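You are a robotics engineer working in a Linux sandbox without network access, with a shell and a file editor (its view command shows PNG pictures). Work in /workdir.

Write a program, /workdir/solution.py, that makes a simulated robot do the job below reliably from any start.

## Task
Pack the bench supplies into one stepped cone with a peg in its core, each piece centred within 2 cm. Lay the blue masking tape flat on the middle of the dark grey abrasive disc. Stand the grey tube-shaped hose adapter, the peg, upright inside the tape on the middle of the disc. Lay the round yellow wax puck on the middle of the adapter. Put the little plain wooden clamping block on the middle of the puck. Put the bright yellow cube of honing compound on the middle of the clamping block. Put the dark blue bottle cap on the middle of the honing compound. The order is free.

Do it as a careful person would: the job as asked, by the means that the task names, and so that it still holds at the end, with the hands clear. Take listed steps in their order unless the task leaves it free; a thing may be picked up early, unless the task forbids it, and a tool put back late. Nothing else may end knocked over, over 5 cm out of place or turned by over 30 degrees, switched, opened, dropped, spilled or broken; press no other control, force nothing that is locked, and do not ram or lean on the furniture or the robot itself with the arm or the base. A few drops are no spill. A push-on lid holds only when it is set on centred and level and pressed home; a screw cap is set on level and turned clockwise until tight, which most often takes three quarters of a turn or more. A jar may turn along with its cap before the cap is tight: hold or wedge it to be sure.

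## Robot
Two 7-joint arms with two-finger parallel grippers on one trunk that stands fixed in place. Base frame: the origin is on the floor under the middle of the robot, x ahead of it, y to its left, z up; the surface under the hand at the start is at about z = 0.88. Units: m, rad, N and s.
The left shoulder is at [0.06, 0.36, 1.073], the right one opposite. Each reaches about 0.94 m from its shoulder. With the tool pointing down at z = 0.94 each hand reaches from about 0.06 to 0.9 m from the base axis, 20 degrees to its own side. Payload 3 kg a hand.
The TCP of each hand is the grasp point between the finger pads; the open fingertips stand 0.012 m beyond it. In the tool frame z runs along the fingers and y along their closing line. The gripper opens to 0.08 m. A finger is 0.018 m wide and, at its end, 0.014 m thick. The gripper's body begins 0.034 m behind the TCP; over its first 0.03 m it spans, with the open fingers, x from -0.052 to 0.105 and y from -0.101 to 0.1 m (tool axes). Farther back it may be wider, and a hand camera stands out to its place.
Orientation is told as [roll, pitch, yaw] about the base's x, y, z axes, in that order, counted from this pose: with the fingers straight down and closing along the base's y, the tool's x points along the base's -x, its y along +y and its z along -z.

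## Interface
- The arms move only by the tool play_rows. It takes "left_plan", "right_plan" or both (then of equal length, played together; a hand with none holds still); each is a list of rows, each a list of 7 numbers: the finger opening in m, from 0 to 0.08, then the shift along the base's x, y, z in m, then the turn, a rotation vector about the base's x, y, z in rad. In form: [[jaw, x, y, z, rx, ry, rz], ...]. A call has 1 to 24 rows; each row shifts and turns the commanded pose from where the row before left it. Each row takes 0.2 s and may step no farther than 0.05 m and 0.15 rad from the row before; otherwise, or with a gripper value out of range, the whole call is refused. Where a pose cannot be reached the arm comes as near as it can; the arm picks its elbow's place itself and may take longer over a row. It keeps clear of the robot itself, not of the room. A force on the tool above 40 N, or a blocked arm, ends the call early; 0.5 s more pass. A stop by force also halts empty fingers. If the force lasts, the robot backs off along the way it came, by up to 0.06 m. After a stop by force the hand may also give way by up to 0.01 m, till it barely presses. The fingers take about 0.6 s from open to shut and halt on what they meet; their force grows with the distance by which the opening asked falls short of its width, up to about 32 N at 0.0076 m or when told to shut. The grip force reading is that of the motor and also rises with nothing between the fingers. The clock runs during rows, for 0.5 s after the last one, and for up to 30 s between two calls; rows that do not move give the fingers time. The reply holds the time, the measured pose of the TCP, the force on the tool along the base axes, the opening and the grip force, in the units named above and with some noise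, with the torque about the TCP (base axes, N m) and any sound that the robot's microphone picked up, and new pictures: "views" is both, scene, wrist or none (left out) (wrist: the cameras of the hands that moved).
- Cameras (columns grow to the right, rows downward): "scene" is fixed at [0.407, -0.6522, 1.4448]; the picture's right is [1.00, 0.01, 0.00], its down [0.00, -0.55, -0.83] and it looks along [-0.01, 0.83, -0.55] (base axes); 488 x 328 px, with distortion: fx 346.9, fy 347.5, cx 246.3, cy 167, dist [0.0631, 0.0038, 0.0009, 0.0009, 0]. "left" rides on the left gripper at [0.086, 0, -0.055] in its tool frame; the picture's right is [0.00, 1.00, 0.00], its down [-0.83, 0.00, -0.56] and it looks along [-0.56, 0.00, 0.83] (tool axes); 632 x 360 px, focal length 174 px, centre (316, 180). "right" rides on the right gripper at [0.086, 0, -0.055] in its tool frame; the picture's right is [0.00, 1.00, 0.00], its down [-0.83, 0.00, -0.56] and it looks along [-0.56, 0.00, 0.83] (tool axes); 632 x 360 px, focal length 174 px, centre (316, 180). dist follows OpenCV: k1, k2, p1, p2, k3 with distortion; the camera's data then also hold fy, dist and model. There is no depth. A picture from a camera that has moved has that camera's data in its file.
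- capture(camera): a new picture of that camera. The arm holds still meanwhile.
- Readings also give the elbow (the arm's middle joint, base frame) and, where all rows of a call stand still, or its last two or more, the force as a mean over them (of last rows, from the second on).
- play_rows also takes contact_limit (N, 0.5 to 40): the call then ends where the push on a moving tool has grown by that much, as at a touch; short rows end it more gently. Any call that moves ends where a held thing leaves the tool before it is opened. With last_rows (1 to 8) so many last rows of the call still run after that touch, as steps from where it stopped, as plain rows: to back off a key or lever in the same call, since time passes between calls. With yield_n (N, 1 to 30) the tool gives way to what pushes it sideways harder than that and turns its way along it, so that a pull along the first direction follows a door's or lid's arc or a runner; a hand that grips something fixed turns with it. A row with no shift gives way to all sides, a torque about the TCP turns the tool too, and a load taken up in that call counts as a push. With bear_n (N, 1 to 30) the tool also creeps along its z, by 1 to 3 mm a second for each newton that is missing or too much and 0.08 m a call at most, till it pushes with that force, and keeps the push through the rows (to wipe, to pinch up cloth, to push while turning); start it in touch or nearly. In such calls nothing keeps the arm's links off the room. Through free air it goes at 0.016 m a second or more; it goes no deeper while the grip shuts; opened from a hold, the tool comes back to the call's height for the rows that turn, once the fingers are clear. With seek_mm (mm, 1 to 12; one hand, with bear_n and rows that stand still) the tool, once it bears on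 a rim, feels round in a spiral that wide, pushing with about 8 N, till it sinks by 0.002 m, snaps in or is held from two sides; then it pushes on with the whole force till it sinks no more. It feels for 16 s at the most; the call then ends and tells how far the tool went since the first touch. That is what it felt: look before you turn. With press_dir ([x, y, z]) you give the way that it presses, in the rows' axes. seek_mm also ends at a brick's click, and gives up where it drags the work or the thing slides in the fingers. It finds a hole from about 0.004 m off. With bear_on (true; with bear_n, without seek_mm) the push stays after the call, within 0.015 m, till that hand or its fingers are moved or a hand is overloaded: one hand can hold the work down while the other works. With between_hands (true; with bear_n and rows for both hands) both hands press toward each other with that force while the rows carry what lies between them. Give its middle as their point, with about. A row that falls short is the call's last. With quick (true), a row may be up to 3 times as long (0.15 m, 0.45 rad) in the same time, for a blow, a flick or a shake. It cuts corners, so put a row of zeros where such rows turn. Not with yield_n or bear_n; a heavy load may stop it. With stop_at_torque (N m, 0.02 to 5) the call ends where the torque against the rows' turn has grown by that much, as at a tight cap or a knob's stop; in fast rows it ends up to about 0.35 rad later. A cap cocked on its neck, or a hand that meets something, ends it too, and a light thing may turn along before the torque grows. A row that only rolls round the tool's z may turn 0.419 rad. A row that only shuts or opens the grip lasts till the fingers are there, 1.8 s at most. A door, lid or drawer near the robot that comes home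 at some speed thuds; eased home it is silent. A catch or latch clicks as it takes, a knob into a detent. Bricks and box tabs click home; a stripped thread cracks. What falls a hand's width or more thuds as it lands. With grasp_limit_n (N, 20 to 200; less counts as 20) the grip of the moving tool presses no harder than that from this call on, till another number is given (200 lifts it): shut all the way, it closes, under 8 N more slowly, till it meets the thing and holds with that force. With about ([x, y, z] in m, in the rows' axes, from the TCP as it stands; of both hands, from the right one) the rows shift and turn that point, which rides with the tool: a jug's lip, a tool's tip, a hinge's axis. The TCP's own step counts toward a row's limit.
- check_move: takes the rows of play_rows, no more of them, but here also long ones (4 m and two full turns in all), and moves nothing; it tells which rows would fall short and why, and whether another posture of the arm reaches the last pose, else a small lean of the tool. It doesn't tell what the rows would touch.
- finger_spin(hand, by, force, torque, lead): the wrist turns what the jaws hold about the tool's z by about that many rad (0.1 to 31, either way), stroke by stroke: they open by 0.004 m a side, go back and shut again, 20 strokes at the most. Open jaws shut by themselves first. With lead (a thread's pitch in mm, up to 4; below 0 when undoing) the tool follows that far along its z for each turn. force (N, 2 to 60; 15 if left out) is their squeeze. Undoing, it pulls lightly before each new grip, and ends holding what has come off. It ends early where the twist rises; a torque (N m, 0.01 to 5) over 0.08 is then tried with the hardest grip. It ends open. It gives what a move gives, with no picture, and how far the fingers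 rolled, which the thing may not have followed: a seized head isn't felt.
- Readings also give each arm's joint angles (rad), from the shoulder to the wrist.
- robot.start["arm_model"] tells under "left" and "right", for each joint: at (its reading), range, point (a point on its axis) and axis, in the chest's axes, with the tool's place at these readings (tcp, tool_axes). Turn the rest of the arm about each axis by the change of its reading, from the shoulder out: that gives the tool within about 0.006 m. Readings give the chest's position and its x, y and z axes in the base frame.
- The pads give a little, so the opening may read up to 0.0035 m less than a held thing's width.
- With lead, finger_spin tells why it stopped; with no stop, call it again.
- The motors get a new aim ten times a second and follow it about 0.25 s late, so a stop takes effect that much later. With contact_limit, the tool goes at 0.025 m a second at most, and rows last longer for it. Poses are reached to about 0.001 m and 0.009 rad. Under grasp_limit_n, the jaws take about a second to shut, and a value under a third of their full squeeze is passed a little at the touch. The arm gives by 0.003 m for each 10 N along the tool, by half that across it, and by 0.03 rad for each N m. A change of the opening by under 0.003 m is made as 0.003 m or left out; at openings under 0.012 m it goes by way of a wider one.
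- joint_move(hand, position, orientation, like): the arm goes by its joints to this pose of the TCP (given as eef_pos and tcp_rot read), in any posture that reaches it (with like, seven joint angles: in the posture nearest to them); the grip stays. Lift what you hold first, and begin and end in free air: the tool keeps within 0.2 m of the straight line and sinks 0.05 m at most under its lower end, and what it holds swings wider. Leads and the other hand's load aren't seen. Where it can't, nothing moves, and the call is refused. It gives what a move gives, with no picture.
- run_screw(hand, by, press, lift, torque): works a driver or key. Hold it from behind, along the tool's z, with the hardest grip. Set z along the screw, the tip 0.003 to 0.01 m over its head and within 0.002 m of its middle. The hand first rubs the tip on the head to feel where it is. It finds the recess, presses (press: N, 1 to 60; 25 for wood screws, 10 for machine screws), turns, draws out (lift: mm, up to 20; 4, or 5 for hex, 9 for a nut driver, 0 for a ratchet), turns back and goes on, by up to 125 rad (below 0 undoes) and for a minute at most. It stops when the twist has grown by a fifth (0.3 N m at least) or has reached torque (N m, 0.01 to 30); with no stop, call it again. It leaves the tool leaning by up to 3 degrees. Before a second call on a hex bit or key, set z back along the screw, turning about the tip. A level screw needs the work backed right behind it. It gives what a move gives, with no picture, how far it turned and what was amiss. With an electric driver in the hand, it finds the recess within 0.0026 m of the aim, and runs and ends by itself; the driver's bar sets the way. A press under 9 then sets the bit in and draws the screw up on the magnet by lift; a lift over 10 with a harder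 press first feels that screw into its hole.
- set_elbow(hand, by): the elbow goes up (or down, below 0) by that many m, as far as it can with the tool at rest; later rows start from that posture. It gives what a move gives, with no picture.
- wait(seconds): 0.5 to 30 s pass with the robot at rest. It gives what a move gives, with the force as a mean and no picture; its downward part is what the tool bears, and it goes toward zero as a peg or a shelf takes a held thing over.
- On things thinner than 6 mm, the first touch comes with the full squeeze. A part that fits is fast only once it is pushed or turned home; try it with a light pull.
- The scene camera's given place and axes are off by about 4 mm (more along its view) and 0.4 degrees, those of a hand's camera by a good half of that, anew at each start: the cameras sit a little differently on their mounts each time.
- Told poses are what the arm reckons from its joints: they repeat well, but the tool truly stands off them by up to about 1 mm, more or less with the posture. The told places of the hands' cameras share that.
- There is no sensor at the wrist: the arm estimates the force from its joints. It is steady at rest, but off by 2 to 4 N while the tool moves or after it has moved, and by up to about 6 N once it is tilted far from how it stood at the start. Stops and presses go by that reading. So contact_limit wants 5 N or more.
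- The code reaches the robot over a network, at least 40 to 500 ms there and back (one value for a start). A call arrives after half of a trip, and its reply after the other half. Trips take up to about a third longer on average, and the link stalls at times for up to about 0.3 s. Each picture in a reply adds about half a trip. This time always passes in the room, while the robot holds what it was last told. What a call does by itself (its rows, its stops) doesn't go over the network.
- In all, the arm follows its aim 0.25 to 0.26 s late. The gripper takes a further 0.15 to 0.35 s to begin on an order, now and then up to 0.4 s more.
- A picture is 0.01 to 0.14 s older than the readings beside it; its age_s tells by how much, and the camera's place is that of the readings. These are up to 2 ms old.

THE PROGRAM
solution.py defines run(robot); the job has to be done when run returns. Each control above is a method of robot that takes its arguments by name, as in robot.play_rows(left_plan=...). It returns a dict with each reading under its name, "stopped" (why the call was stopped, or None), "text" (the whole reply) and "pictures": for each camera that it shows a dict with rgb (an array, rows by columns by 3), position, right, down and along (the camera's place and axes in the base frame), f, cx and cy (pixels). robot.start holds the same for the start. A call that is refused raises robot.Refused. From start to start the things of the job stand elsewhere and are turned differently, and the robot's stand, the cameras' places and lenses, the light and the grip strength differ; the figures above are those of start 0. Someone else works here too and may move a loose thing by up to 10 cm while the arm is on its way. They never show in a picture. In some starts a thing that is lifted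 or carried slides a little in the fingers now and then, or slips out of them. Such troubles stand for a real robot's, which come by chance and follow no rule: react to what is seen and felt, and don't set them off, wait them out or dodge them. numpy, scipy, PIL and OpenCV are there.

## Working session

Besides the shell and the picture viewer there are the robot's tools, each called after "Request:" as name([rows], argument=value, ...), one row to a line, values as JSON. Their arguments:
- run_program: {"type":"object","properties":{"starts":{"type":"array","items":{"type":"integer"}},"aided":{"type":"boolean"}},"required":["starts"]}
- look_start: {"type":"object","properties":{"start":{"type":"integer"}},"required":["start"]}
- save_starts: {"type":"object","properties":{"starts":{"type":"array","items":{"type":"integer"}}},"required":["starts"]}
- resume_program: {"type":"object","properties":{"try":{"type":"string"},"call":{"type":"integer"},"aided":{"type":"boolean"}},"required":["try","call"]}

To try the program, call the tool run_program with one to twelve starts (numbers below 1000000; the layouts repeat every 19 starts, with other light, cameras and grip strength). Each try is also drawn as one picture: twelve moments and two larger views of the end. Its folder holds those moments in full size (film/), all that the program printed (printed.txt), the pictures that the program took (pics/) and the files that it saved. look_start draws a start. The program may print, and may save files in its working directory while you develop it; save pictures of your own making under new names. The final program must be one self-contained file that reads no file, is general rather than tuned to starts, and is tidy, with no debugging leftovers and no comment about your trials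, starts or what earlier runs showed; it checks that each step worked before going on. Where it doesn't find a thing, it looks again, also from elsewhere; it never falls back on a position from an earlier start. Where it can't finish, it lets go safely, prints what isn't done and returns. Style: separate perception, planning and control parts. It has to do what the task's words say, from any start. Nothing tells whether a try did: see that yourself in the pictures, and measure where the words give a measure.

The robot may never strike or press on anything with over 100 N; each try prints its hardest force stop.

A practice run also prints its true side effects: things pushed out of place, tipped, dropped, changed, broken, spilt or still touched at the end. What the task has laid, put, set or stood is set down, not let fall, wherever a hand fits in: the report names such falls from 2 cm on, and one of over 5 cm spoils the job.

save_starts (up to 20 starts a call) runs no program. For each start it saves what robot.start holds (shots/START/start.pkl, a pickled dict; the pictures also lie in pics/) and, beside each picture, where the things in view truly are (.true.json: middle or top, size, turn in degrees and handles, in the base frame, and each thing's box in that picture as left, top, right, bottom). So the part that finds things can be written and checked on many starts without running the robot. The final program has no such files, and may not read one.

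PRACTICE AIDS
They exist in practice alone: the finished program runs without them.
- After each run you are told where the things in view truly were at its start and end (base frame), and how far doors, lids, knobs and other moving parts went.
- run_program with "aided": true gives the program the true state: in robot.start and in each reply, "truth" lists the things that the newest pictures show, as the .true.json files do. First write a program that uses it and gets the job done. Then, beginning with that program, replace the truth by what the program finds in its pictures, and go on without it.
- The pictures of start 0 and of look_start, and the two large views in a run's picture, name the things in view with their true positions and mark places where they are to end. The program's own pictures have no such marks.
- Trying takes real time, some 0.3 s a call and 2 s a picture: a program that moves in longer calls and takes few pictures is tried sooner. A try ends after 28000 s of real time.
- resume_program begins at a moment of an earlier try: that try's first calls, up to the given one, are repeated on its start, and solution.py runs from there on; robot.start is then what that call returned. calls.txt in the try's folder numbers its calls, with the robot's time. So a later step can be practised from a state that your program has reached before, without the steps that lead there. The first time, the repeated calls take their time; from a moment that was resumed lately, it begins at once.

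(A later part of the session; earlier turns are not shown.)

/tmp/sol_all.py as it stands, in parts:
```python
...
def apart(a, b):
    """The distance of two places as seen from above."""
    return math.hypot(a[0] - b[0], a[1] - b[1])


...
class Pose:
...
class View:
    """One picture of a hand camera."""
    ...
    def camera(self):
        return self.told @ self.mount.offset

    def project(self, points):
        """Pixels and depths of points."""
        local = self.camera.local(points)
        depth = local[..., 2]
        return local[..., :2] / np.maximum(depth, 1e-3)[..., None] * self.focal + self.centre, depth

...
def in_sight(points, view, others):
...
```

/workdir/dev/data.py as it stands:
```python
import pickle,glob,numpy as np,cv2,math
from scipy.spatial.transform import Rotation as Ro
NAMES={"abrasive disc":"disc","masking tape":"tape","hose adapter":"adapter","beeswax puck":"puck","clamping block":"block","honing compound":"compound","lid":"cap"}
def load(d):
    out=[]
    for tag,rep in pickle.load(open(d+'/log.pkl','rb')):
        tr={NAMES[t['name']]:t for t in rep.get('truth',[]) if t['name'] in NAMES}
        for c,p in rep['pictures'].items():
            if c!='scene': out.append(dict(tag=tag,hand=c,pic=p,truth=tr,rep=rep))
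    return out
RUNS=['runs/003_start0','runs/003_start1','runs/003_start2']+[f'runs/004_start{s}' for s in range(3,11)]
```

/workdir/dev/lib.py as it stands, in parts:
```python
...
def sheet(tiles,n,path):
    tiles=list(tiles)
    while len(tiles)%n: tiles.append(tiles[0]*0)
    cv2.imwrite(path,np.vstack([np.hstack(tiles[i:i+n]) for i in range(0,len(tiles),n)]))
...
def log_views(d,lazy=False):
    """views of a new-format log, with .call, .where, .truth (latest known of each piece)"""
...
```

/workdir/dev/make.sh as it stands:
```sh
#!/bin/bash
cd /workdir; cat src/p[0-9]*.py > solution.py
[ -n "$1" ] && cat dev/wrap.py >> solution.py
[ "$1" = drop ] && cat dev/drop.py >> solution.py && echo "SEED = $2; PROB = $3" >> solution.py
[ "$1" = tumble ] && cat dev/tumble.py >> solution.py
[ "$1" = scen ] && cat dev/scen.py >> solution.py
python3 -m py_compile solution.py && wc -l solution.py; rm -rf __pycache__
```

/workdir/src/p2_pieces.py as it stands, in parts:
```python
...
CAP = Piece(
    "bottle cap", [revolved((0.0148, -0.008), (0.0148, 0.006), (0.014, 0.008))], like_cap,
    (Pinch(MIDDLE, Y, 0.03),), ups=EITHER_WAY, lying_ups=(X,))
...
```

View /workdir/runs/015_start122/film.png

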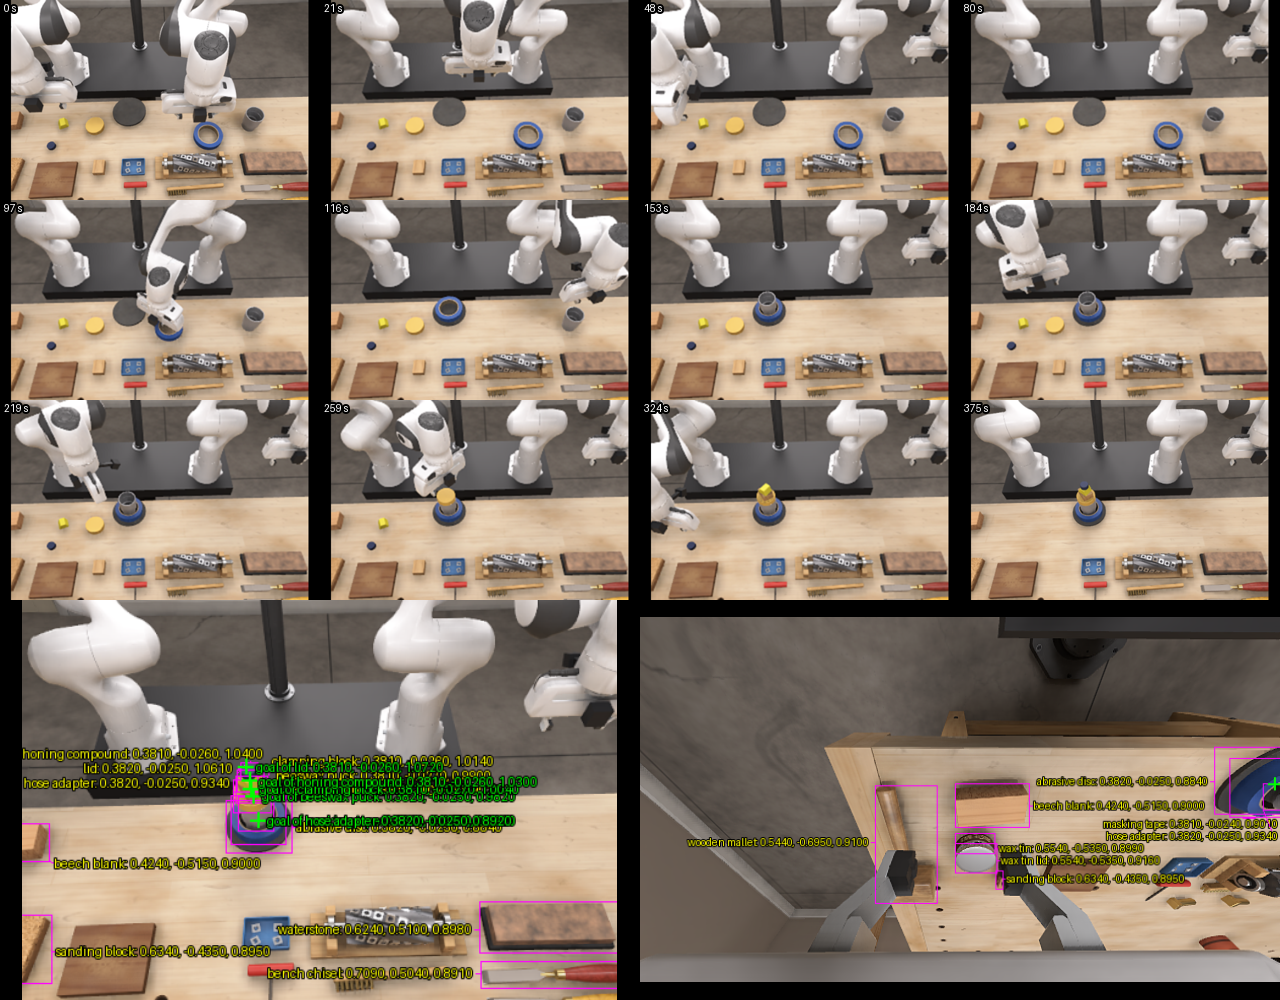

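```bash
cd /workdir && grep -v '^$' runs/015_start122/printed.txt | awk '/Taking the wax puck/{p=1} /Taking the clamping/{p=0} p' | grep -v 'travel\|confirm.*SEEN\|check' | cut -c1-230
```

```text
Taking the wax puck to the stack.
   #79 t159.8 set_jaw<take<transfer r n1 [0.4499, -0.1586, 1.0343] [0.0, 0.0, 1.536] F [0.3, 1.9, -0.3] o 0.08  
   #81 t162.5 follow<reach_round<take r n7 [0.45, -0.1591, 0.9326] [0.0, 0.0, 1.545] F [-2.4, 0.4, 1.6] o 0.08  
   #83 t165.5 follow<reach_round<take r n9 [0.4502, -0.1594, 0.8935] [0.0, 0.0, 1.545] F [-0.5, 1.3, 1.1] o 0.08  
   #84 t167.4 set_jaw<take<transfer r n1 [0.4502, -0.1594, 0.8935] [-0.002, 0.0, 1.545] F [-0.6, 1.2, 1.1] o 0.073  
   #86 t169.8 follow<carry<deliver r n6 [0.4531, -0.1483, 0.9763] [0.004, -0.003, 1.511] F [-0.3, 1.0, -0.2] o 0.023 stopped in row 4 (right hand): the held thing left the tool; the comma 
   #88 t173.7 follow<withdraw<transfer r n7 [0.4529, -0.1485, 1.0446] [0.004, -0.003, 1.511] F [0.2, 0.9, -0.1] o 0.0  
   #89 t175.3 set_jaw<withdraw<transfer r n1 [0.4529, -0.1485, 1.0445] [0.004, -0.003, 1.511] F [0.4, 0.7, -0.2] o 0.08  
      find_fallen wax puck q1.00 (array([ 0.448 , -0.1587,  0.891 ]), array([0., 0., 1.]))
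Setback: the wax puck slipped out of the fingers.
Taking the wax puck to the stack.
   #100 t199.0 set_jaw<take<transfer r n1 [0.4482, -0.1598, 1.0311] [0.0, 0.0, 1.305] F [0.8, 0.9, 1.5] o 0.08  
   #102 t201.5 follow<reach_round<take r n6 [0.448, -0.1591, 0.9316] [0.002, 0.0, 1.305] F [0.6, 2.8, 1.1] o 0.08  
   #104 t204.5 follow<reach_round<take r n9 [0.4472, -0.159, 0.8932] [0.0, 0.0, 1.315] F [1.4, 0.6, 1.1] o 0.08  
   #105 t206.4 set_jaw<take<transfer r n1 [0.4472, -0.1591, 0.8934] [-0.002, 0.0, 1.315] F [1.3, 0.8, 0.8] o 0.0722  
   #107 t208.6 follow<carry<deliver r n12 [0.4464, -0.1575, 1.0115] [-0.002, 0.002, 1.307] F [0.1, 2.1, -0.1] o 0.0266 stopped in row 5 (right hand): the held thing left the tool; the comma 
   #109 t212.6 follow<withdraw<transfer r n7 [0.4459, -0.1576, 1.0806] [0.0, 0.002, 1.306] F [0.2, 0.8, 0.5] o 0.0  
   #110 t214.2 set_jaw<withdraw<transfer r n1 [0.446, -0.1575, 1.0804] [0.0, 0.002, 1.306] F [0.2, 0.9, 0.5] o 0.08  
      find_fallen wax puck q0.93 (array([ 0.4477, -0.1588,  0.891 ]), array([0., 0., 1.]))
Setback: the wax puck slipped out of the fingers.
Taking the wax puck to the stack.
   #121 t238.8 set_jaw<take<transfer r n1 [0.4485, -0.1594, 1.0309] [0.0, 0.0, 1.309] F [1.2, 2.9, 1.7] o 0.08  
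   #123 t241.4 follow<reach_round<take r n6 [0.4478, -0.1586, 0.9318] [0.002, 0.0, 1.309] F [0.7, 3.1, -0.2] o 0.08  
   #125 t244.4 follow<reach_round<take r n9 [0.4471, -0.1602, 0.8932] [-0.007, -0.002, 1.309] F [-1.1, 3.5, 1.0] o 0.08  
   #126 t246.3 set_jaw<take<transfer r n1 [0.4471, -0.1602, 0.8934] [-0.009, -0.002, 1.309] F [-1.2, 3.3, 0.8] o 0.0719  
   #128 t250.2 follow<carry<deliver r n12 [0.3813, -0.0258, 1.0119] [-0.007, -0.002, 0.784] F [1.0, 3.5, 2.1] o 0.0719  
   #130 t252.3 follow<lower<deliver r n4 [0.3802, -0.0276, 0.9973] [-0.007, -0.002, 0.784] F [1.6, 1.6, 1.1] o 0.0719  
   #131 t254.8 follow<lower<deliver r n18 [0.38, -0.0279, 0.9925] [-0.009, -0.002, 0.784] F [0.5, 0.8, 1.2] o 0.0719 stopped in row 8 (right hand): the force on the tool changed by as muc 
   #132 t256.1 set_jaw<withdraw<deliver r n1 [0.38, -0.0279, 0.9924] [-0.007, -0.002, 0.784] F [0.6, 0.6, 0.6] o 0.08  
   #133 t258.3 follow<withdraw<deliver r n7 [0.3794, -0.0278, 1.062] [-0.009, -0.002, 0.784] F [0.2, 1.9, 0.6] o 0.08  
   #134 t259.3 set_jaw<withdraw<deliver r n1 [0.3793, -0.0278, 1.0616] [-0.009, -0.002, 0.784] F [0.2, 1.8, 0.5] o 0.08  
```

```bash
cd /workdir && cat dev/lib.py | head -80; grep -l "truth lid" runs/*/printed.txt | wc -l; grep "truth lid" runs/*/printed.txt | awk '{t=$8; if (t+0>60) print}' | cut -c1-150 | head -40; grep -c "slipped out" runs/*/printed.txt | grep -v ':0' | tr '\n' ' '
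```

```text
import sys,glob,time
sys.path.insert(0,'/workdir/dev')
from data import *
import types
def build(parts=None):
    src=''.join(open(f).read() for f in sorted(glob.glob('/workdir/src/p[0-9]*.py')))
    return src
sol=types.ModuleType('sol'); sys.modules['sol']=sol
open('/tmp/sol_all.py','w').write(build())
exec(compile(build(),'/tmp/sol_all.py','exec'),sol.__dict__)
globals().update({k:v for k,v in sol.__dict__.items() if not k.startswith('__')})
KEY=dict(zip(['disc','tape','adapter','puck','block','compound','cap'],PIECES))
SHORT={v:k for k,v in KEY.items()}
def views_of(d):
    mounts={h:Mount() for h in HANDS}; out=[]
    for v in load(d):
        h=v['hand']; r=v['rep']; e=r[h+'_tcp_rot']
        w=View(v['pic'],mounts[h],Pose(tool_axes(e[2],e[1],e[0]),np.array(r[h+'_eef_pos'])),r[h+'_opening'])
        w.tag=v['tag']; w.hand=h; w.truth=v['truth']; out.append(w)
    return mounts,out
def true_pose(t,piece=None):
    p=Pose(turn(UP*math.radians(t['yaw'])),np.array(t['centre'],float))
    if piece is not None and abs(t['foot_top_z'][0]-.88)<.0006: p=p.shifted(UP*(.88-piece.foot(p)))
    return p
def draw(view,items,k=3,w=70,others=()):
    im=cv2.resize(np.clip((view.edge_colours@np.linalg.inv(View.EDGE_MIX))[...,::-1],0,255).astype(np.uint8),None,fx=k,fy=k,interpolation=cv2.INTER_CUBIC)
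    for piece,pose in items:
        e=find_edges(piece,pose,view,list(others),.004)
        if e is None: continue
        for a,b,wt in zip(view.project(pose.apply(e.points))[0],e.pixels,e.weights):
            cv2.circle(im,tuple(((a+.5)*k).astype(int)),1,(0,0,255),-1)
            if wt>.3: cv2.circle(im,tuple(((b+.5)*k).astype(int)),1,(0,255,0),-1)
    if w is None: return im
    x,y=((np.clip(view.project(items[0][1].place)[0],0,view.size))*k).astype(int); W=w*k
    return cv2.copyMakeBorder(im,W,W,W,W,0)[y:y+2*W,x:x+2*W]
def sheet(tiles,n,path):
    tiles=list(tiles)
    while len(tiles)%n: tiles.append(tiles[0]*0)
    cv2.imwrite(path,np.vstack([np.hstack(tiles[i:i+n]) for i in range(0,len(tiles),n)]))
def calibrated(d):
    mounts,V=views_of(d); S=[v for v in V if v.tag=='survey']
    tr={}
    for v in S: tr.update(v.truth)
    poses={KEY[n]:true_pose(t,KEY[n]) for n,t in tr.items()}
    P=calibrate(list(mounts.values()),S,poses)
    return V,P,tr

import pickle
TN=dict(zip(["abrasive disc","masking tape","hose adapter","beeswax puck","clamping block","honing compound","lid"],PIECES))
def load_log(d):
    out=[]
    with open(f'/workdir/runs/{d}/log.pkl','rb') as f:
        while True:
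            try: x=pickle.load(f)
            except (EOFError,pickle.UnpicklingError): return out
            if isinstance(x,list): return x
            out.append(x)
def log_views(d,lazy=False):
    """views of a new-format log, with .call, .where, .truth (latest known of each piece)"""
    log=load_log(d)
    mounts={h:Mount() for h in HANDS}; out=[]; truth={}; last={h:log[0][2] for h in HANDS}
    for i,(name,k,rep,where) in enumerate(log):
        for t in rep.get('truth') or []:
            if t['name'] in TN: truth[TN[t['name']]]=t
        for h in HANDS:
            if h+'_plan' in k and name=='play_rows': last[h]=rep
        if name=='capture':
            h=k['camera']; r=last[h]; e=r[h+'_tcp_rot']
            a=(rep['pictures'][h],mounts[h],Pose(tool_axes(e[2],e[1],e[0]),np.array(r[h+'_eef_pos'])),r[h+'_opening'])
            w=types.SimpleNamespace(make=(lambda a=a:View(*a)),tool=a[2]) if lazy and len(out)>=16 else View(*a)
            w.call,w.where,w.hand,w.truth,w.opening=i,where,h,dict(truth),r[h+'_opening']; out.append(w)
    return mounts,out,log
46
runs/012_start28/printed.txt:      truth lid [0.528, -0.358, 0.888] -2.0 180 [0.88, 0.896]
runs/012_start28/printed.txt:      truth lid [0.57, -0.364, 0.928] -38.0 179 [0.919, 0.936]
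runs/012_start28/printed.txt:      truth lid [0.656, -0.378, 0.951] -108.0 164 [0.938, 0.964]
runs/012_start28/printed.txt:      truth lid [0.725, -0.406, 0.944] -170.0 136 [0.925, 0.964]
runs/012_start28/printed.txt:      truth lid [0.736, -0.45, 0.943] 156.0 118 [0.921, 0.965]
runs/012_start28/printed.txt:      truth lid [0.745, -0.49, 0.959] 83.0 106 [0.942, 0.976]
runs/012_start28/printed.txt:      truth lid [0.745, -0.49, 0.915] 82.0 106 [0.898, 0.932]
runs/012_start28/printed.txt:      truth lid [0.756, -0.496, 0.895] 1.0 89 [0.874, 0.915]
runs/012_start28/printed.txt:      truth lid [0.759, -0.495, 0.895] 2.0 90 [0.874, 0.916]
runs/006_start10/printed.txt:2 runs/006_start6/printed.txt:3 runs/009_start19/printed.txt:5 runs/009_start20/printed.txt:5 runs/009_start21/printed.txt:2 runs/009_start22/printed.txt:5 runs/010_start111/printed.txt:1 runs/011_start24/printed.txt:1 runs/013_start116/printed.txt:1 runs/015_start122/printed.txt:2 
```

```bash
cd /workdir && cat dev/scen.py dev/tumble.py dev/drop.py; df -h /workdir | tail -1; du -sh runs
```

```text
# ---- development: practice scenarios ----
import os as _os
_N = int(_os.getcwd().split('start')[-1]) % 4
_find_all = Scene.find_all
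_init = Job.__init__
def _i(self, robot):
    _init(self, robot); job = self
    def find_all(views, mounts):
        _find_all(job.scene, views, mounts); del views[:]
        if _N in (0, 3):
          piece, name = ((CAP, 'lid'), (PUCK, 'beeswax puck'))[_N == 3]
          for _ in range(5):
            poses = job.scene.poses
            if robot.truth[name]['tilt'] > 170 or piece not in poses: break
            su = Surroundings(job.scene, piece)
            spots = [s + UP * (0.025 if piece is CAP else 0.0) for s in su.free_spots(piece, poses[piece].place, poses[DISC].place)]
            job.lower = lambda arm, move, load: arm.follow([move.tool_at(move.goal).shifted(UP * 0.002)], stride=0.01) or True
            up = (1, 0, -0.15) if abs(poses[piece].axes[2, 2]) > .9 else tuple(unit(poses[piece].axes[2]) * .6 - np.array([0, 0, 1.]))
            moves = [m for m in plan_moves(piece, poses[piece], [up], spots, su) if angle_between(m.goal.axes @ up, UP) < .1]
            try:
                ok = job.make_one_of(moves, su); print('TUMBLE', piece.name, ok)
                if ok: job.review(job.scene.poses[piece].place if piece in job.scene.poses else spots[0])
            except Setback as e: print('TUMBLE', e)
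            del job.lower
          print('TUMBLED', robot.truth[name]['tilt'])
    self.scene.find_all = find_all
    done = []
    def deliver(arm, move, load, onto_stack):
        if not done and ((_N == 1 and move.piece is TAPE) or (_N == 2 and move.piece is PUCK)):
            done.append(1); print('SHIFTED')
            shift = np.array([0.02, -0.07, 0]) if _N == 1 else np.array([0.02, 0.06, 0])
            for p in PIECES[:PIECES.index(move.piece)]: job.scene.poses[p] = job.scene.poses[p].shifted(shift)
            move.goal = move.goal.shifted(shift)
        return Job.deliver(job, arm, move, load, onto_stack)
    self.deliver = deliver
Job.__init__ = _i


# ---- development: turns pieces over before the job, to practise righting them ----
import os as _os
_DOWN = (0, 0, -1); _S1 = (0, -1, -0.33); _S2 = (0, 1, -0.5)
_SCEN = [[(COMPOUND, _S1), (COMPOUND, X), (CAP, X), (CAP, _DOWN)],
         [(COMPOUND, _S2), (COMPOUND, _DOWN), (BLOCK, Y)],
         [(COMPOUND, _S1), (ADAPTER, (1, 0, -0.09)), (PUCK, X)],
         [(ADAPTER, (1, 0, -0.09)), (ADAPTER, _DOWN), (BLOCK, X), (COMPOUND, _S2)]]
_find_all = Scene.find_all
_init = Job.__init__
def _i(self, robot):
    _init(self, robot); job = self
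    def find_all(views, mounts):
        _find_all(job.scene, views, mounts); del views[:]
        for piece, up in _SCEN[int(_os.getcwd().split('start')[-1]) % 4]:
          for _ in range(3):
            poses = job.scene.poses
            if piece not in poses: break
            now = poses[piece].axes[2]; goal = unit(np.array(up, float))
            if piece.round and abs(now[2]) < .5 and abs(goal[2]) < .5 or angle_between(now, goal) < .3 or (piece is BLOCK and angle_between(now, -goal) < .3): break
            if piece not in (CAP, PUCK): goal = turn(unit(np.cross(now, goal)) * min(angle_between(now, goal), 1.45 if piece is ADAPTER else 1.25)) @ now
            su = Surroundings(job.scene, piece)
            spots = [s + UP * (0.0 if piece in (ADAPTER, PUCK) else 0.015) for s in su.free_spots(piece, poses[piece].place, poses[DISC].place)]
            job.lower = lambda arm, move, load: arm.follow([move.tool_at(move.goal).shifted(UP * 0.002)], stride=0.01) or True
            moves = [m for m in plan_moves(piece, poses[piece], [tuple(goal)], spots, su) if not (piece is COMPOUND and m.width == .038)]
            try:
                ok = job.make_one_of(moves, su); print('TUMBLE', piece.name, up, ok)
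                if ok: job.review(job.scene.poses[piece].place if piece in job.scene.poses else spots[0])
            except Setback as e: print('TUMBLE', e)
            del job.lower
        print('TUMBLED')
    self.scene.find_all = find_all
Job.__init__ = _i


# ---- development: lets pieces go in mid-carry, to practise the recovery ----
_call = _Rec.__getattr__
def _ga(s, name):
    call = _call(s, name)
    if name != 'play_rows': return call
    if 'rng' not in s.__dict__:
        s.rng = np.random.default_rng(int(abs(s.start['left_eef_pos'][0]) * 1e4) + SEED); s.drops = Counter()
    def play(**k):
        f = _sys._getframe(1); move = None
        while f:
            if f.f_code.co_name == 'carry': move = f.f_locals['move']; last = f.f_locals['leg'] is f.f_locals['path']
            f = f.f_back
        key = 'left_plan' if 'left_plan' in k else 'right_plan'
        if move and s.drops[move.piece] < 1 and s.rng.random() < (PROB.get(move.piece.name, 0) * (1 if last else 0.3)):
            s.drops[move.piece] += 1
            n = int(s.rng.integers(1, len(k[key]) + 1)); rows = k[key]
            print('DROP', move.piece.name, n, 'of', len(rows))
            call(**{key: rows[:n] + [[min(move.width + 0.02, 0.08)] + [0.0] * 6] * 2})
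            call(**{key: [[0.08, 0, 0, 0.03, 0, 0, 0]]})
            rep = dict(call(**{key: [[0.0] * 7]})); rep['stopped'] = 'the held thing left the tool'
            return rep
        return call(**k)
    return play
_Rec.__getattr__ = _ga
/dev/vda        252G  7.2G   74G   9% /
5.8G	runs
```

```bash
cd /workdir && grep -v '^$' runs/012_start28/printed.txt | grep -n "truth lid\|TUMBLE\|Taking the bottle\|find_fallen bottle" | cut -c1-160 | head -60; grep "slipped out" runs/0{06,10,11,13,15}*/printed.txt | cut -c1-120
```

```text
8:      truth lid [0.53, -0.313, 0.888] -90.0 0 [0.88, 0.896]
68:TUMBLE honing compound (0, -1, -0.33) True
111:TUMBLE honing compound (0, -1, -0.33) True
158:TUMBLE honing compound (1, 0, 0) True
171:Taking the bottle cap to another place.
182:      truth lid [0.528, -0.313, 0.935] -161.0 6 [0.925, 0.945]
184:      truth lid [0.527, -0.315, 0.958] 131.0 30 [0.944, 0.972]
186:      truth lid [0.526, -0.317, 0.941] 43.0 59 [0.919, 0.963]
189:      truth lid [0.53, -0.322, 0.926] 0.0 60 [0.909, 0.943]
192:      truth lid [0.528, -0.358, 0.888] -2.0 180 [0.88, 0.896]
206:      find_fallen bottle cap q0.97 (array([ 0.5293, -0.3585,  0.888 ]), array([0., 0., 1.]))
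207:TUMBLE bottle cap (1, 0, 0) True
219:Taking the bottle cap to another place.
229:      truth lid [0.57, -0.364, 0.928] -38.0 179 [0.919, 0.936]
231:      truth lid [0.656, -0.378, 0.951] -108.0 164 [0.938, 0.964]
233:      truth lid [0.725, -0.406, 0.944] -170.0 136 [0.925, 0.964]
236:      truth lid [0.736, -0.45, 0.943] 156.0 118 [0.921, 0.965]
238:      truth lid [0.745, -0.49, 0.959] 83.0 106 [0.942, 0.976]
240:      truth lid [0.745, -0.49, 0.915] 82.0 106 [0.898, 0.932]
242:      truth lid [0.756, -0.496, 0.895] 1.0 89 [0.874, 0.915]
244:      truth lid [0.759, -0.495, 0.895] 2.0 90 [0.874, 0.916]
253:      find_fallen bottle cap q0.82 (array([ 0.7597, -0.4947,  0.8948]), array([1., 0., 0.]))
254:TUMBLE bottle cap (1, 0, 0) True
262:Taking the bottle cap to another place.
272:      truth lid [0.65, -0.361, 0.937] -92.0 40 [0.919, 0.955]
274:      truth lid [0.549, -0.334, 0.942] -110.0 14 [0.929, 0.954]
276:      truth lid [0.549, -0.335, 0.908] -110.0 15 [0.895, 0.921]
278:      truth lid [0.53, -0.345, 0.888] -106.0 0 [0.88, 0.896]
290:      find_fallen bottle cap q0.95 (array([ 0.5309, -0.3443,  0.888 ]), array([0., 0., 1.]))
291:TUMBLE bottle cap (0, 0, -1) True
302:TUMBLE bottle cap (0, 0, -1) False
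303:TUMBLE bottle cap (0, 0, -1) False
304:TUMBLED
451:Taking the bottle cap to the stack.
461:      truth lid [0.552, -0.152, 0.9] -90.0 0 [0.892, 0.908]
463:      truth lid [0.519, -0.105, 1.045] -85.0 0 [1.037, 1.053]
465:      truth lid [0.465, -0.028, 1.081] -76.0 0 [1.073, 1.089]
472:      truth lid [0.461, -0.029, 1.066] -76.0 0 [1.058, 1.074]
474:      truth lid [0.461, -0.029, 1.061] -76.0 0 [1.053, 1.069]
runs/006_start10/printed.txt:Setback: the wax puck slipped out of the fingers.
runs/006_start10/printed.txt:Setback: the wax puck slipped out of the fingers.
runs/006_start6/printed.txt:Setback: the wax puck slipped out of the fingers.
runs/006_start6/printed.txt:Setback: the wax puck slipped out of the fingers.
runs/006_start6/printed.txt:Setback: the clamping block slipped out of the fingers.
runs/010_start111/printed.txt:Setback: the honing compound slipped out of the fingers.
runs/011_start24/printed.txt:TUMBLE the honing compound slipped out of the fingers
runs/013_start116/printed.txt:Setback: the masking tape slipped out of the fingers.
runs/015_start122/printed.txt:Setback: the wax puck slipped out of the fingers.
runs/015_start122/printed.txt:Setback: the wax puck slipped out of the fingers.
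```

```bash
cd /workdir && for r in 006_start10 006_start6 010_start111 013_start116; do echo == $r; grep -v '^$' runs/$r/printed.txt | grep -B3 -A1 "left the tool" | cut -c1-200; done; echo; grep -h "set_jaw<take" runs/01[035]*/printed.txt | awk '{o=$NF; if (o>0.068 && o<0.078) printf "%s ", o}'
```

```text
== 006_start10
   #80 t146.8 follow<take<transfer l n9 [0.3303, -0.1451, 0.893] [-0.003, -0.002, -1.051] F [-0.9, 1.7, 1.0] o 0.0798  
   #81 t148.6 set_jaw<take<transfer l n1 [0.3304, -0.145, 0.8931] [-0.002, -0.002, -1.051] F [-0.5, 1.4, 1.1] o 0.071  
      confirm wax puck True [ 0.3303 -0.1449  0.891 ] q1.00
   #83 t150.4 follow<carry<deliver l n7 [0.3406, -0.1392, 0.9643] [-0.003, 0.004, -1.051] F [0.0, 0.0, -0.2] o 0.0472 stopped in row 4 (left hand): the held thing left the tool; the comman 
   #85 t152.6 follow<carry<deliver l n5 [0.3905, -0.0837, 0.9653] [-0.003, 0.002, -1.052] F [0.9, 1.4, -0.7] o 0.0  
--
   #102 t186.8 follow<take<transfer l n9 [0.3296, -0.1424, 0.8938] [0.002, -0.002, -1.047] F [0.5, 1.5, 0.0] o 0.08  
   #103 t188.6 set_jaw<take<transfer l n1 [0.3294, -0.1424, 0.8938] [0.0, -0.002, -1.047] F [0.8, 1.6, 0.2] o 0.071  
      confirm wax puck True [ 0.3304 -0.1439  0.891 ] q0.99
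   #105 t190.5 follow<carry<deliver l n8 [0.3506, -0.131, 0.9644] [0.002, -0.002, -1.049] F [-0.5, 0.8, -0.5] o 0.0449 stopped in row 5 (left hand): the held thing left the tool; the comman 
   #107 t192.4 follow<carry<deliver l n4 [0.3887, -0.0854, 0.965] [0.0, -0.003, -1.051] F [-0.1, 0.0, 0.2] o 0.0  
== 006_start6
      confirm wax puck True [ 0.3666 -0.1345  0.891 ] q1.00
   #82 t145.4 follow<carry<deliver l n7 [0.4272, -0.0393, 0.9054] [0.004, -0.002, -0.77] F [-0.4, -2.9, -1.3] o 0.0729  
      truth beeswax puck [0.428, -0.04, 0.903] -3.0 0 [0.892, 0.914]
   #84 t147.6 follow<carry<deliver l n12 [0.4274, 0.0079, 1.0119] [0.0, -0.005, -0.773] F [0.6, -2.6, -0.2] o 0.0353 stopped in row 7 (left hand): the held thing left the tool; the comman 
      truth beeswax puck [0.428, -0.036, 0.891] -19.0 0 [0.88, 0.902]
--
   #104 t183.6 follow<take<transfer r n9 [0.4272, -0.0354, 0.8941] [-0.002, 0.002, 1.571] F [-1.6, -0.8, -2.5] o 0.0799  
   #105 t185.5 set_jaw<take<transfer r n1 [0.4272, -0.0354, 0.8943] [-0.003, 0.002, 1.571] F [-1.6, -0.8, -2.4] o 0.0729  
      confirm wax puck True [ 0.4272 -0.0348  0.891 ] q0.99
   #107 t187.2 follow<carry<deliver r n11 [0.4271, -0.0349, 1.0092] [-0.002, 0.005, 1.572] F [0.2, 0.4, -1.8] o 0.0142 stopped in row 4 (right hand): the held thing left the tool; the comma 
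   #109 t189.6 follow<carry<deliver r n8 [0.4334, 0.1038, 1.0128] [0.0, 0.002, 1.045] F [-0.5, -1.1, -3.8] o 0.0  
--
   #142 t239.6 follow<take<transfer r n10 [0.7157, -0.0959, 0.8932] [-0.001, 0.0, -0.602] F [-0.1, 0.1, -0.8] o 0.0581  
   #143 t241.5 set_jaw<take<transfer r n1 [0.7158, -0.0958, 0.8933] [0.0, 0.0, -0.602] F [0.1, 0.2, -1.0] o 0.0396  
      confirm clamping block True [ 0.7159 -0.0963  0.893 ] q0.93
   #145 t243.1 follow<carry<deliver r n7 [0.6996, -0.0689, 0.9389] [-0.002, -0.004, -0.463] F [-0.7, -1.3, -0.5] o 0.0 stopped in row 4 (right hand): the held thing left the tool; the comma 
      truth clamping block [0.714, -0.093, 0.893] -38.0 0 [0.88, 0.906]
== 010_start111
   #120 t263.9 set_jaw<take<transfer r n1 [0.4742, -0.3117, 0.8934] [-0.005, 0.0, 0.697] F [1.4, -1.9, -0.2] o 0.0355  
      confirm honing compound SEEN [ 0.4737 -0.3125  0.893 ] q0.96
   #122 t266.2 follow<carry<deliver r n4 [0.4719, -0.2555, 0.9054] [-0.005, 0.0, 0.702] F [0.6, -2.0, -2.3] o 0.0355  
   #124 t269.2 follow<carry<deliver r n7 [0.4697, -0.2115, 1.0129] [-0.005, -0.004, 0.7] F [-0.5, -2.9, -1.2] o 0.0255 stopped in row 7 (right hand): the held thing left the tool; the comma 
   #126 t273.3 follow<withdraw<transfer r n7 [0.4693, -0.2114, 1.0855] [-0.004, -0.005, 0.702] F [0.0, -1.9, -2.4] o 0.0  
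== 013_start116
      confirm masking tape SEEN [0.4002 0.2753 0.8925] q0.99
   #44 t101.0 follow<carry<deliver r n4 [0.397, 0.2515, 0.9062] [0.0, 0.0, 1.185] F [-0.9, -0.7, 1.4] o 0.0161  
The masking tape has slid in the fingers.
   #46 t103.9 follow<carry<deliver r n10 [0.3871, 0.1463, 0.9339] [0.0, -0.005, 1.183] F [-1.0, 1.2, 0.9] o 0.0 stopped in row 7 (right hand): the held thing left the tool; the comma 
   #48 t107.8 follow<withdraw<transfer r n6 [0.3868, 0.1459, 0.9937] [0.0, -0.002, 1.183] F [-0.3, -0.4, -1.0] o 0.0  

0.0729 0.0732 0.0714 0.0727 0.0732 0.0712 0.0714 0.0716 0.0712 0.0722 0.0723 0.072 0.0729 0.0729 0.0722 0.0732 0.0722 0.0731 0.0731 0.073 0.0722 0.0719 0.0722 0.0708 0.0709 0.0708 0.0729 
```

```bash
cd /workdir && cat > /tmp/capflip.py <<'E'
import sys; sys.path.insert(0,'/workdir/dev')
from lib import *
m,V,log=log_views('012_start28',lazy=True)
tiles=[]
for v in V:
    t=v.truth.get(CAP)
    if t is None: continue
    if hasattr(v,'make'):
        if apart(v.tool.place,t['centre'])>.12: continue
        w=v.make()
    else: w=v
    if t['foot_top_z'][0]>.8805 or t['tilt'] not in (0,180): continue
    p=Pose(np.eye(3),np.array(t['centre']))
    if np.linalg.norm(w.camera.place-p.place)>.34 or not in_sight(p.place[None],w,[])[0]: continue
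    im=cv2.resize(np.clip((w.edge_colours@np.linalg.inv(View.EDGE_MIX))[...,::-1]*1.6,0,255).astype(np.uint8),None,fx=4,fy=4,interpolation=cv2.INTER_CUBIC)
    x,y=(w.project(p.place)[0]*4).astype(int); W=90
    im=cv2.copyMakeBorder(im,W,W,W,W,0)[y:y+2*W,x:x+2*W].copy()
    cv2.putText(im,f"{v.call} {t['tilt']} d{np.linalg.norm(w.camera.place-p.place):.2f}",(2,12),0,.45,(0,0,255),1)
    tiles.append(im)
print(len(tiles))
sheet(tiles[-28:],7,'/tmp/capflip.png')
E
python3 /tmp/capflip.py
```

```text
31
```

View /tmp/capflip.png

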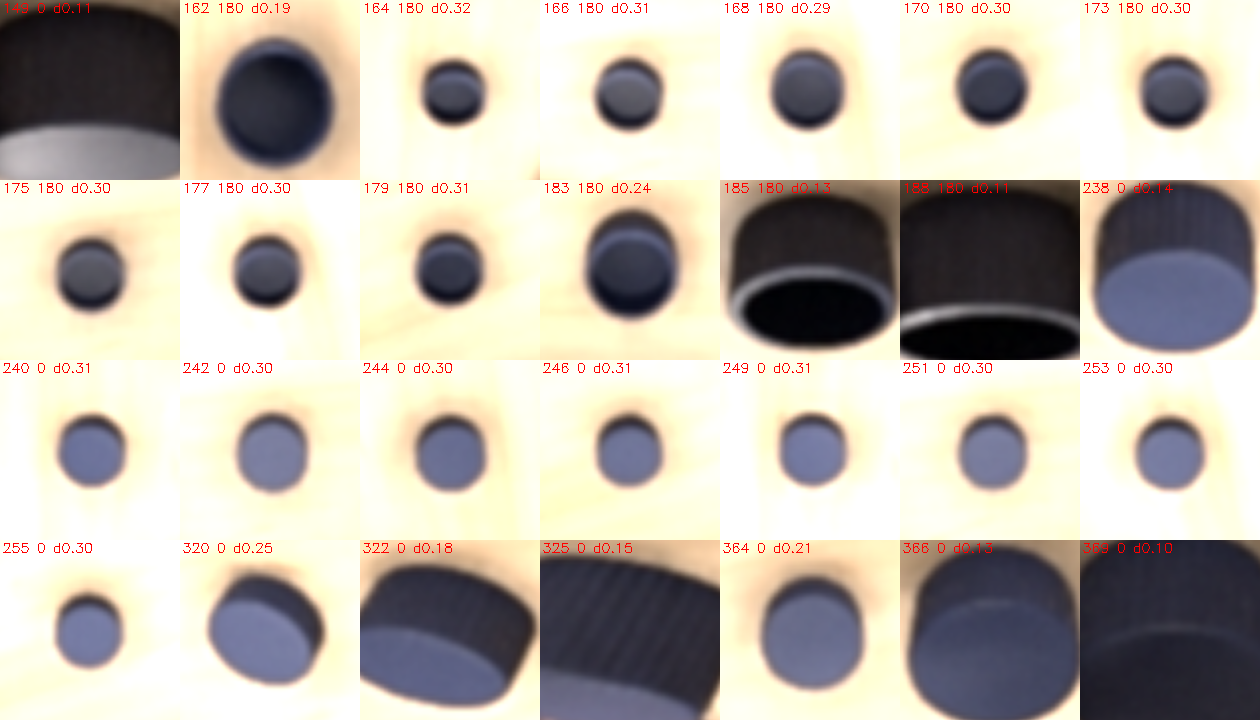

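```bash
cd /workdir && dev/make.sh && tail -22 solution.py && grep -n "open(\|pickle\|truth\|import os\|TODO\|debug" solution.py; md5sum solution.py; rm -rf runs/00[1-8]_start*/log.pkl
```

```text
1755 solution.py
        for _ in range(2):
            if arm.is_holding:
                touched = not arm.follow([end.shifted(-UP * 0.012)], stride=0.001, contact_limit=5)
                if arm.is_holding and touched and abs(arm.tool.place[2] - end.place[2]) < 0.003:
                    return True
        self.watch(arm, move, load)
        resting = arm.tool @ load.in_tool
        return (touched and apart(resting.place, move.goal.place) < 0.008
                and abs(move.piece.foot(resting) - move.piece.foot(move.goal)) < 0.012)


def names(pieces):
    return ", ".join(piece.name for piece in pieces)


def run(robot):
    job = Job(robot)
    try:
        job.build()
    except Exception as error:    # whatever went wrong, the hands still have to let go safely
        print(f"Stopping: {error}.")
    job.finish()
e923b85d8eb424bec9b76c9e2aa125b5  solution.py
```

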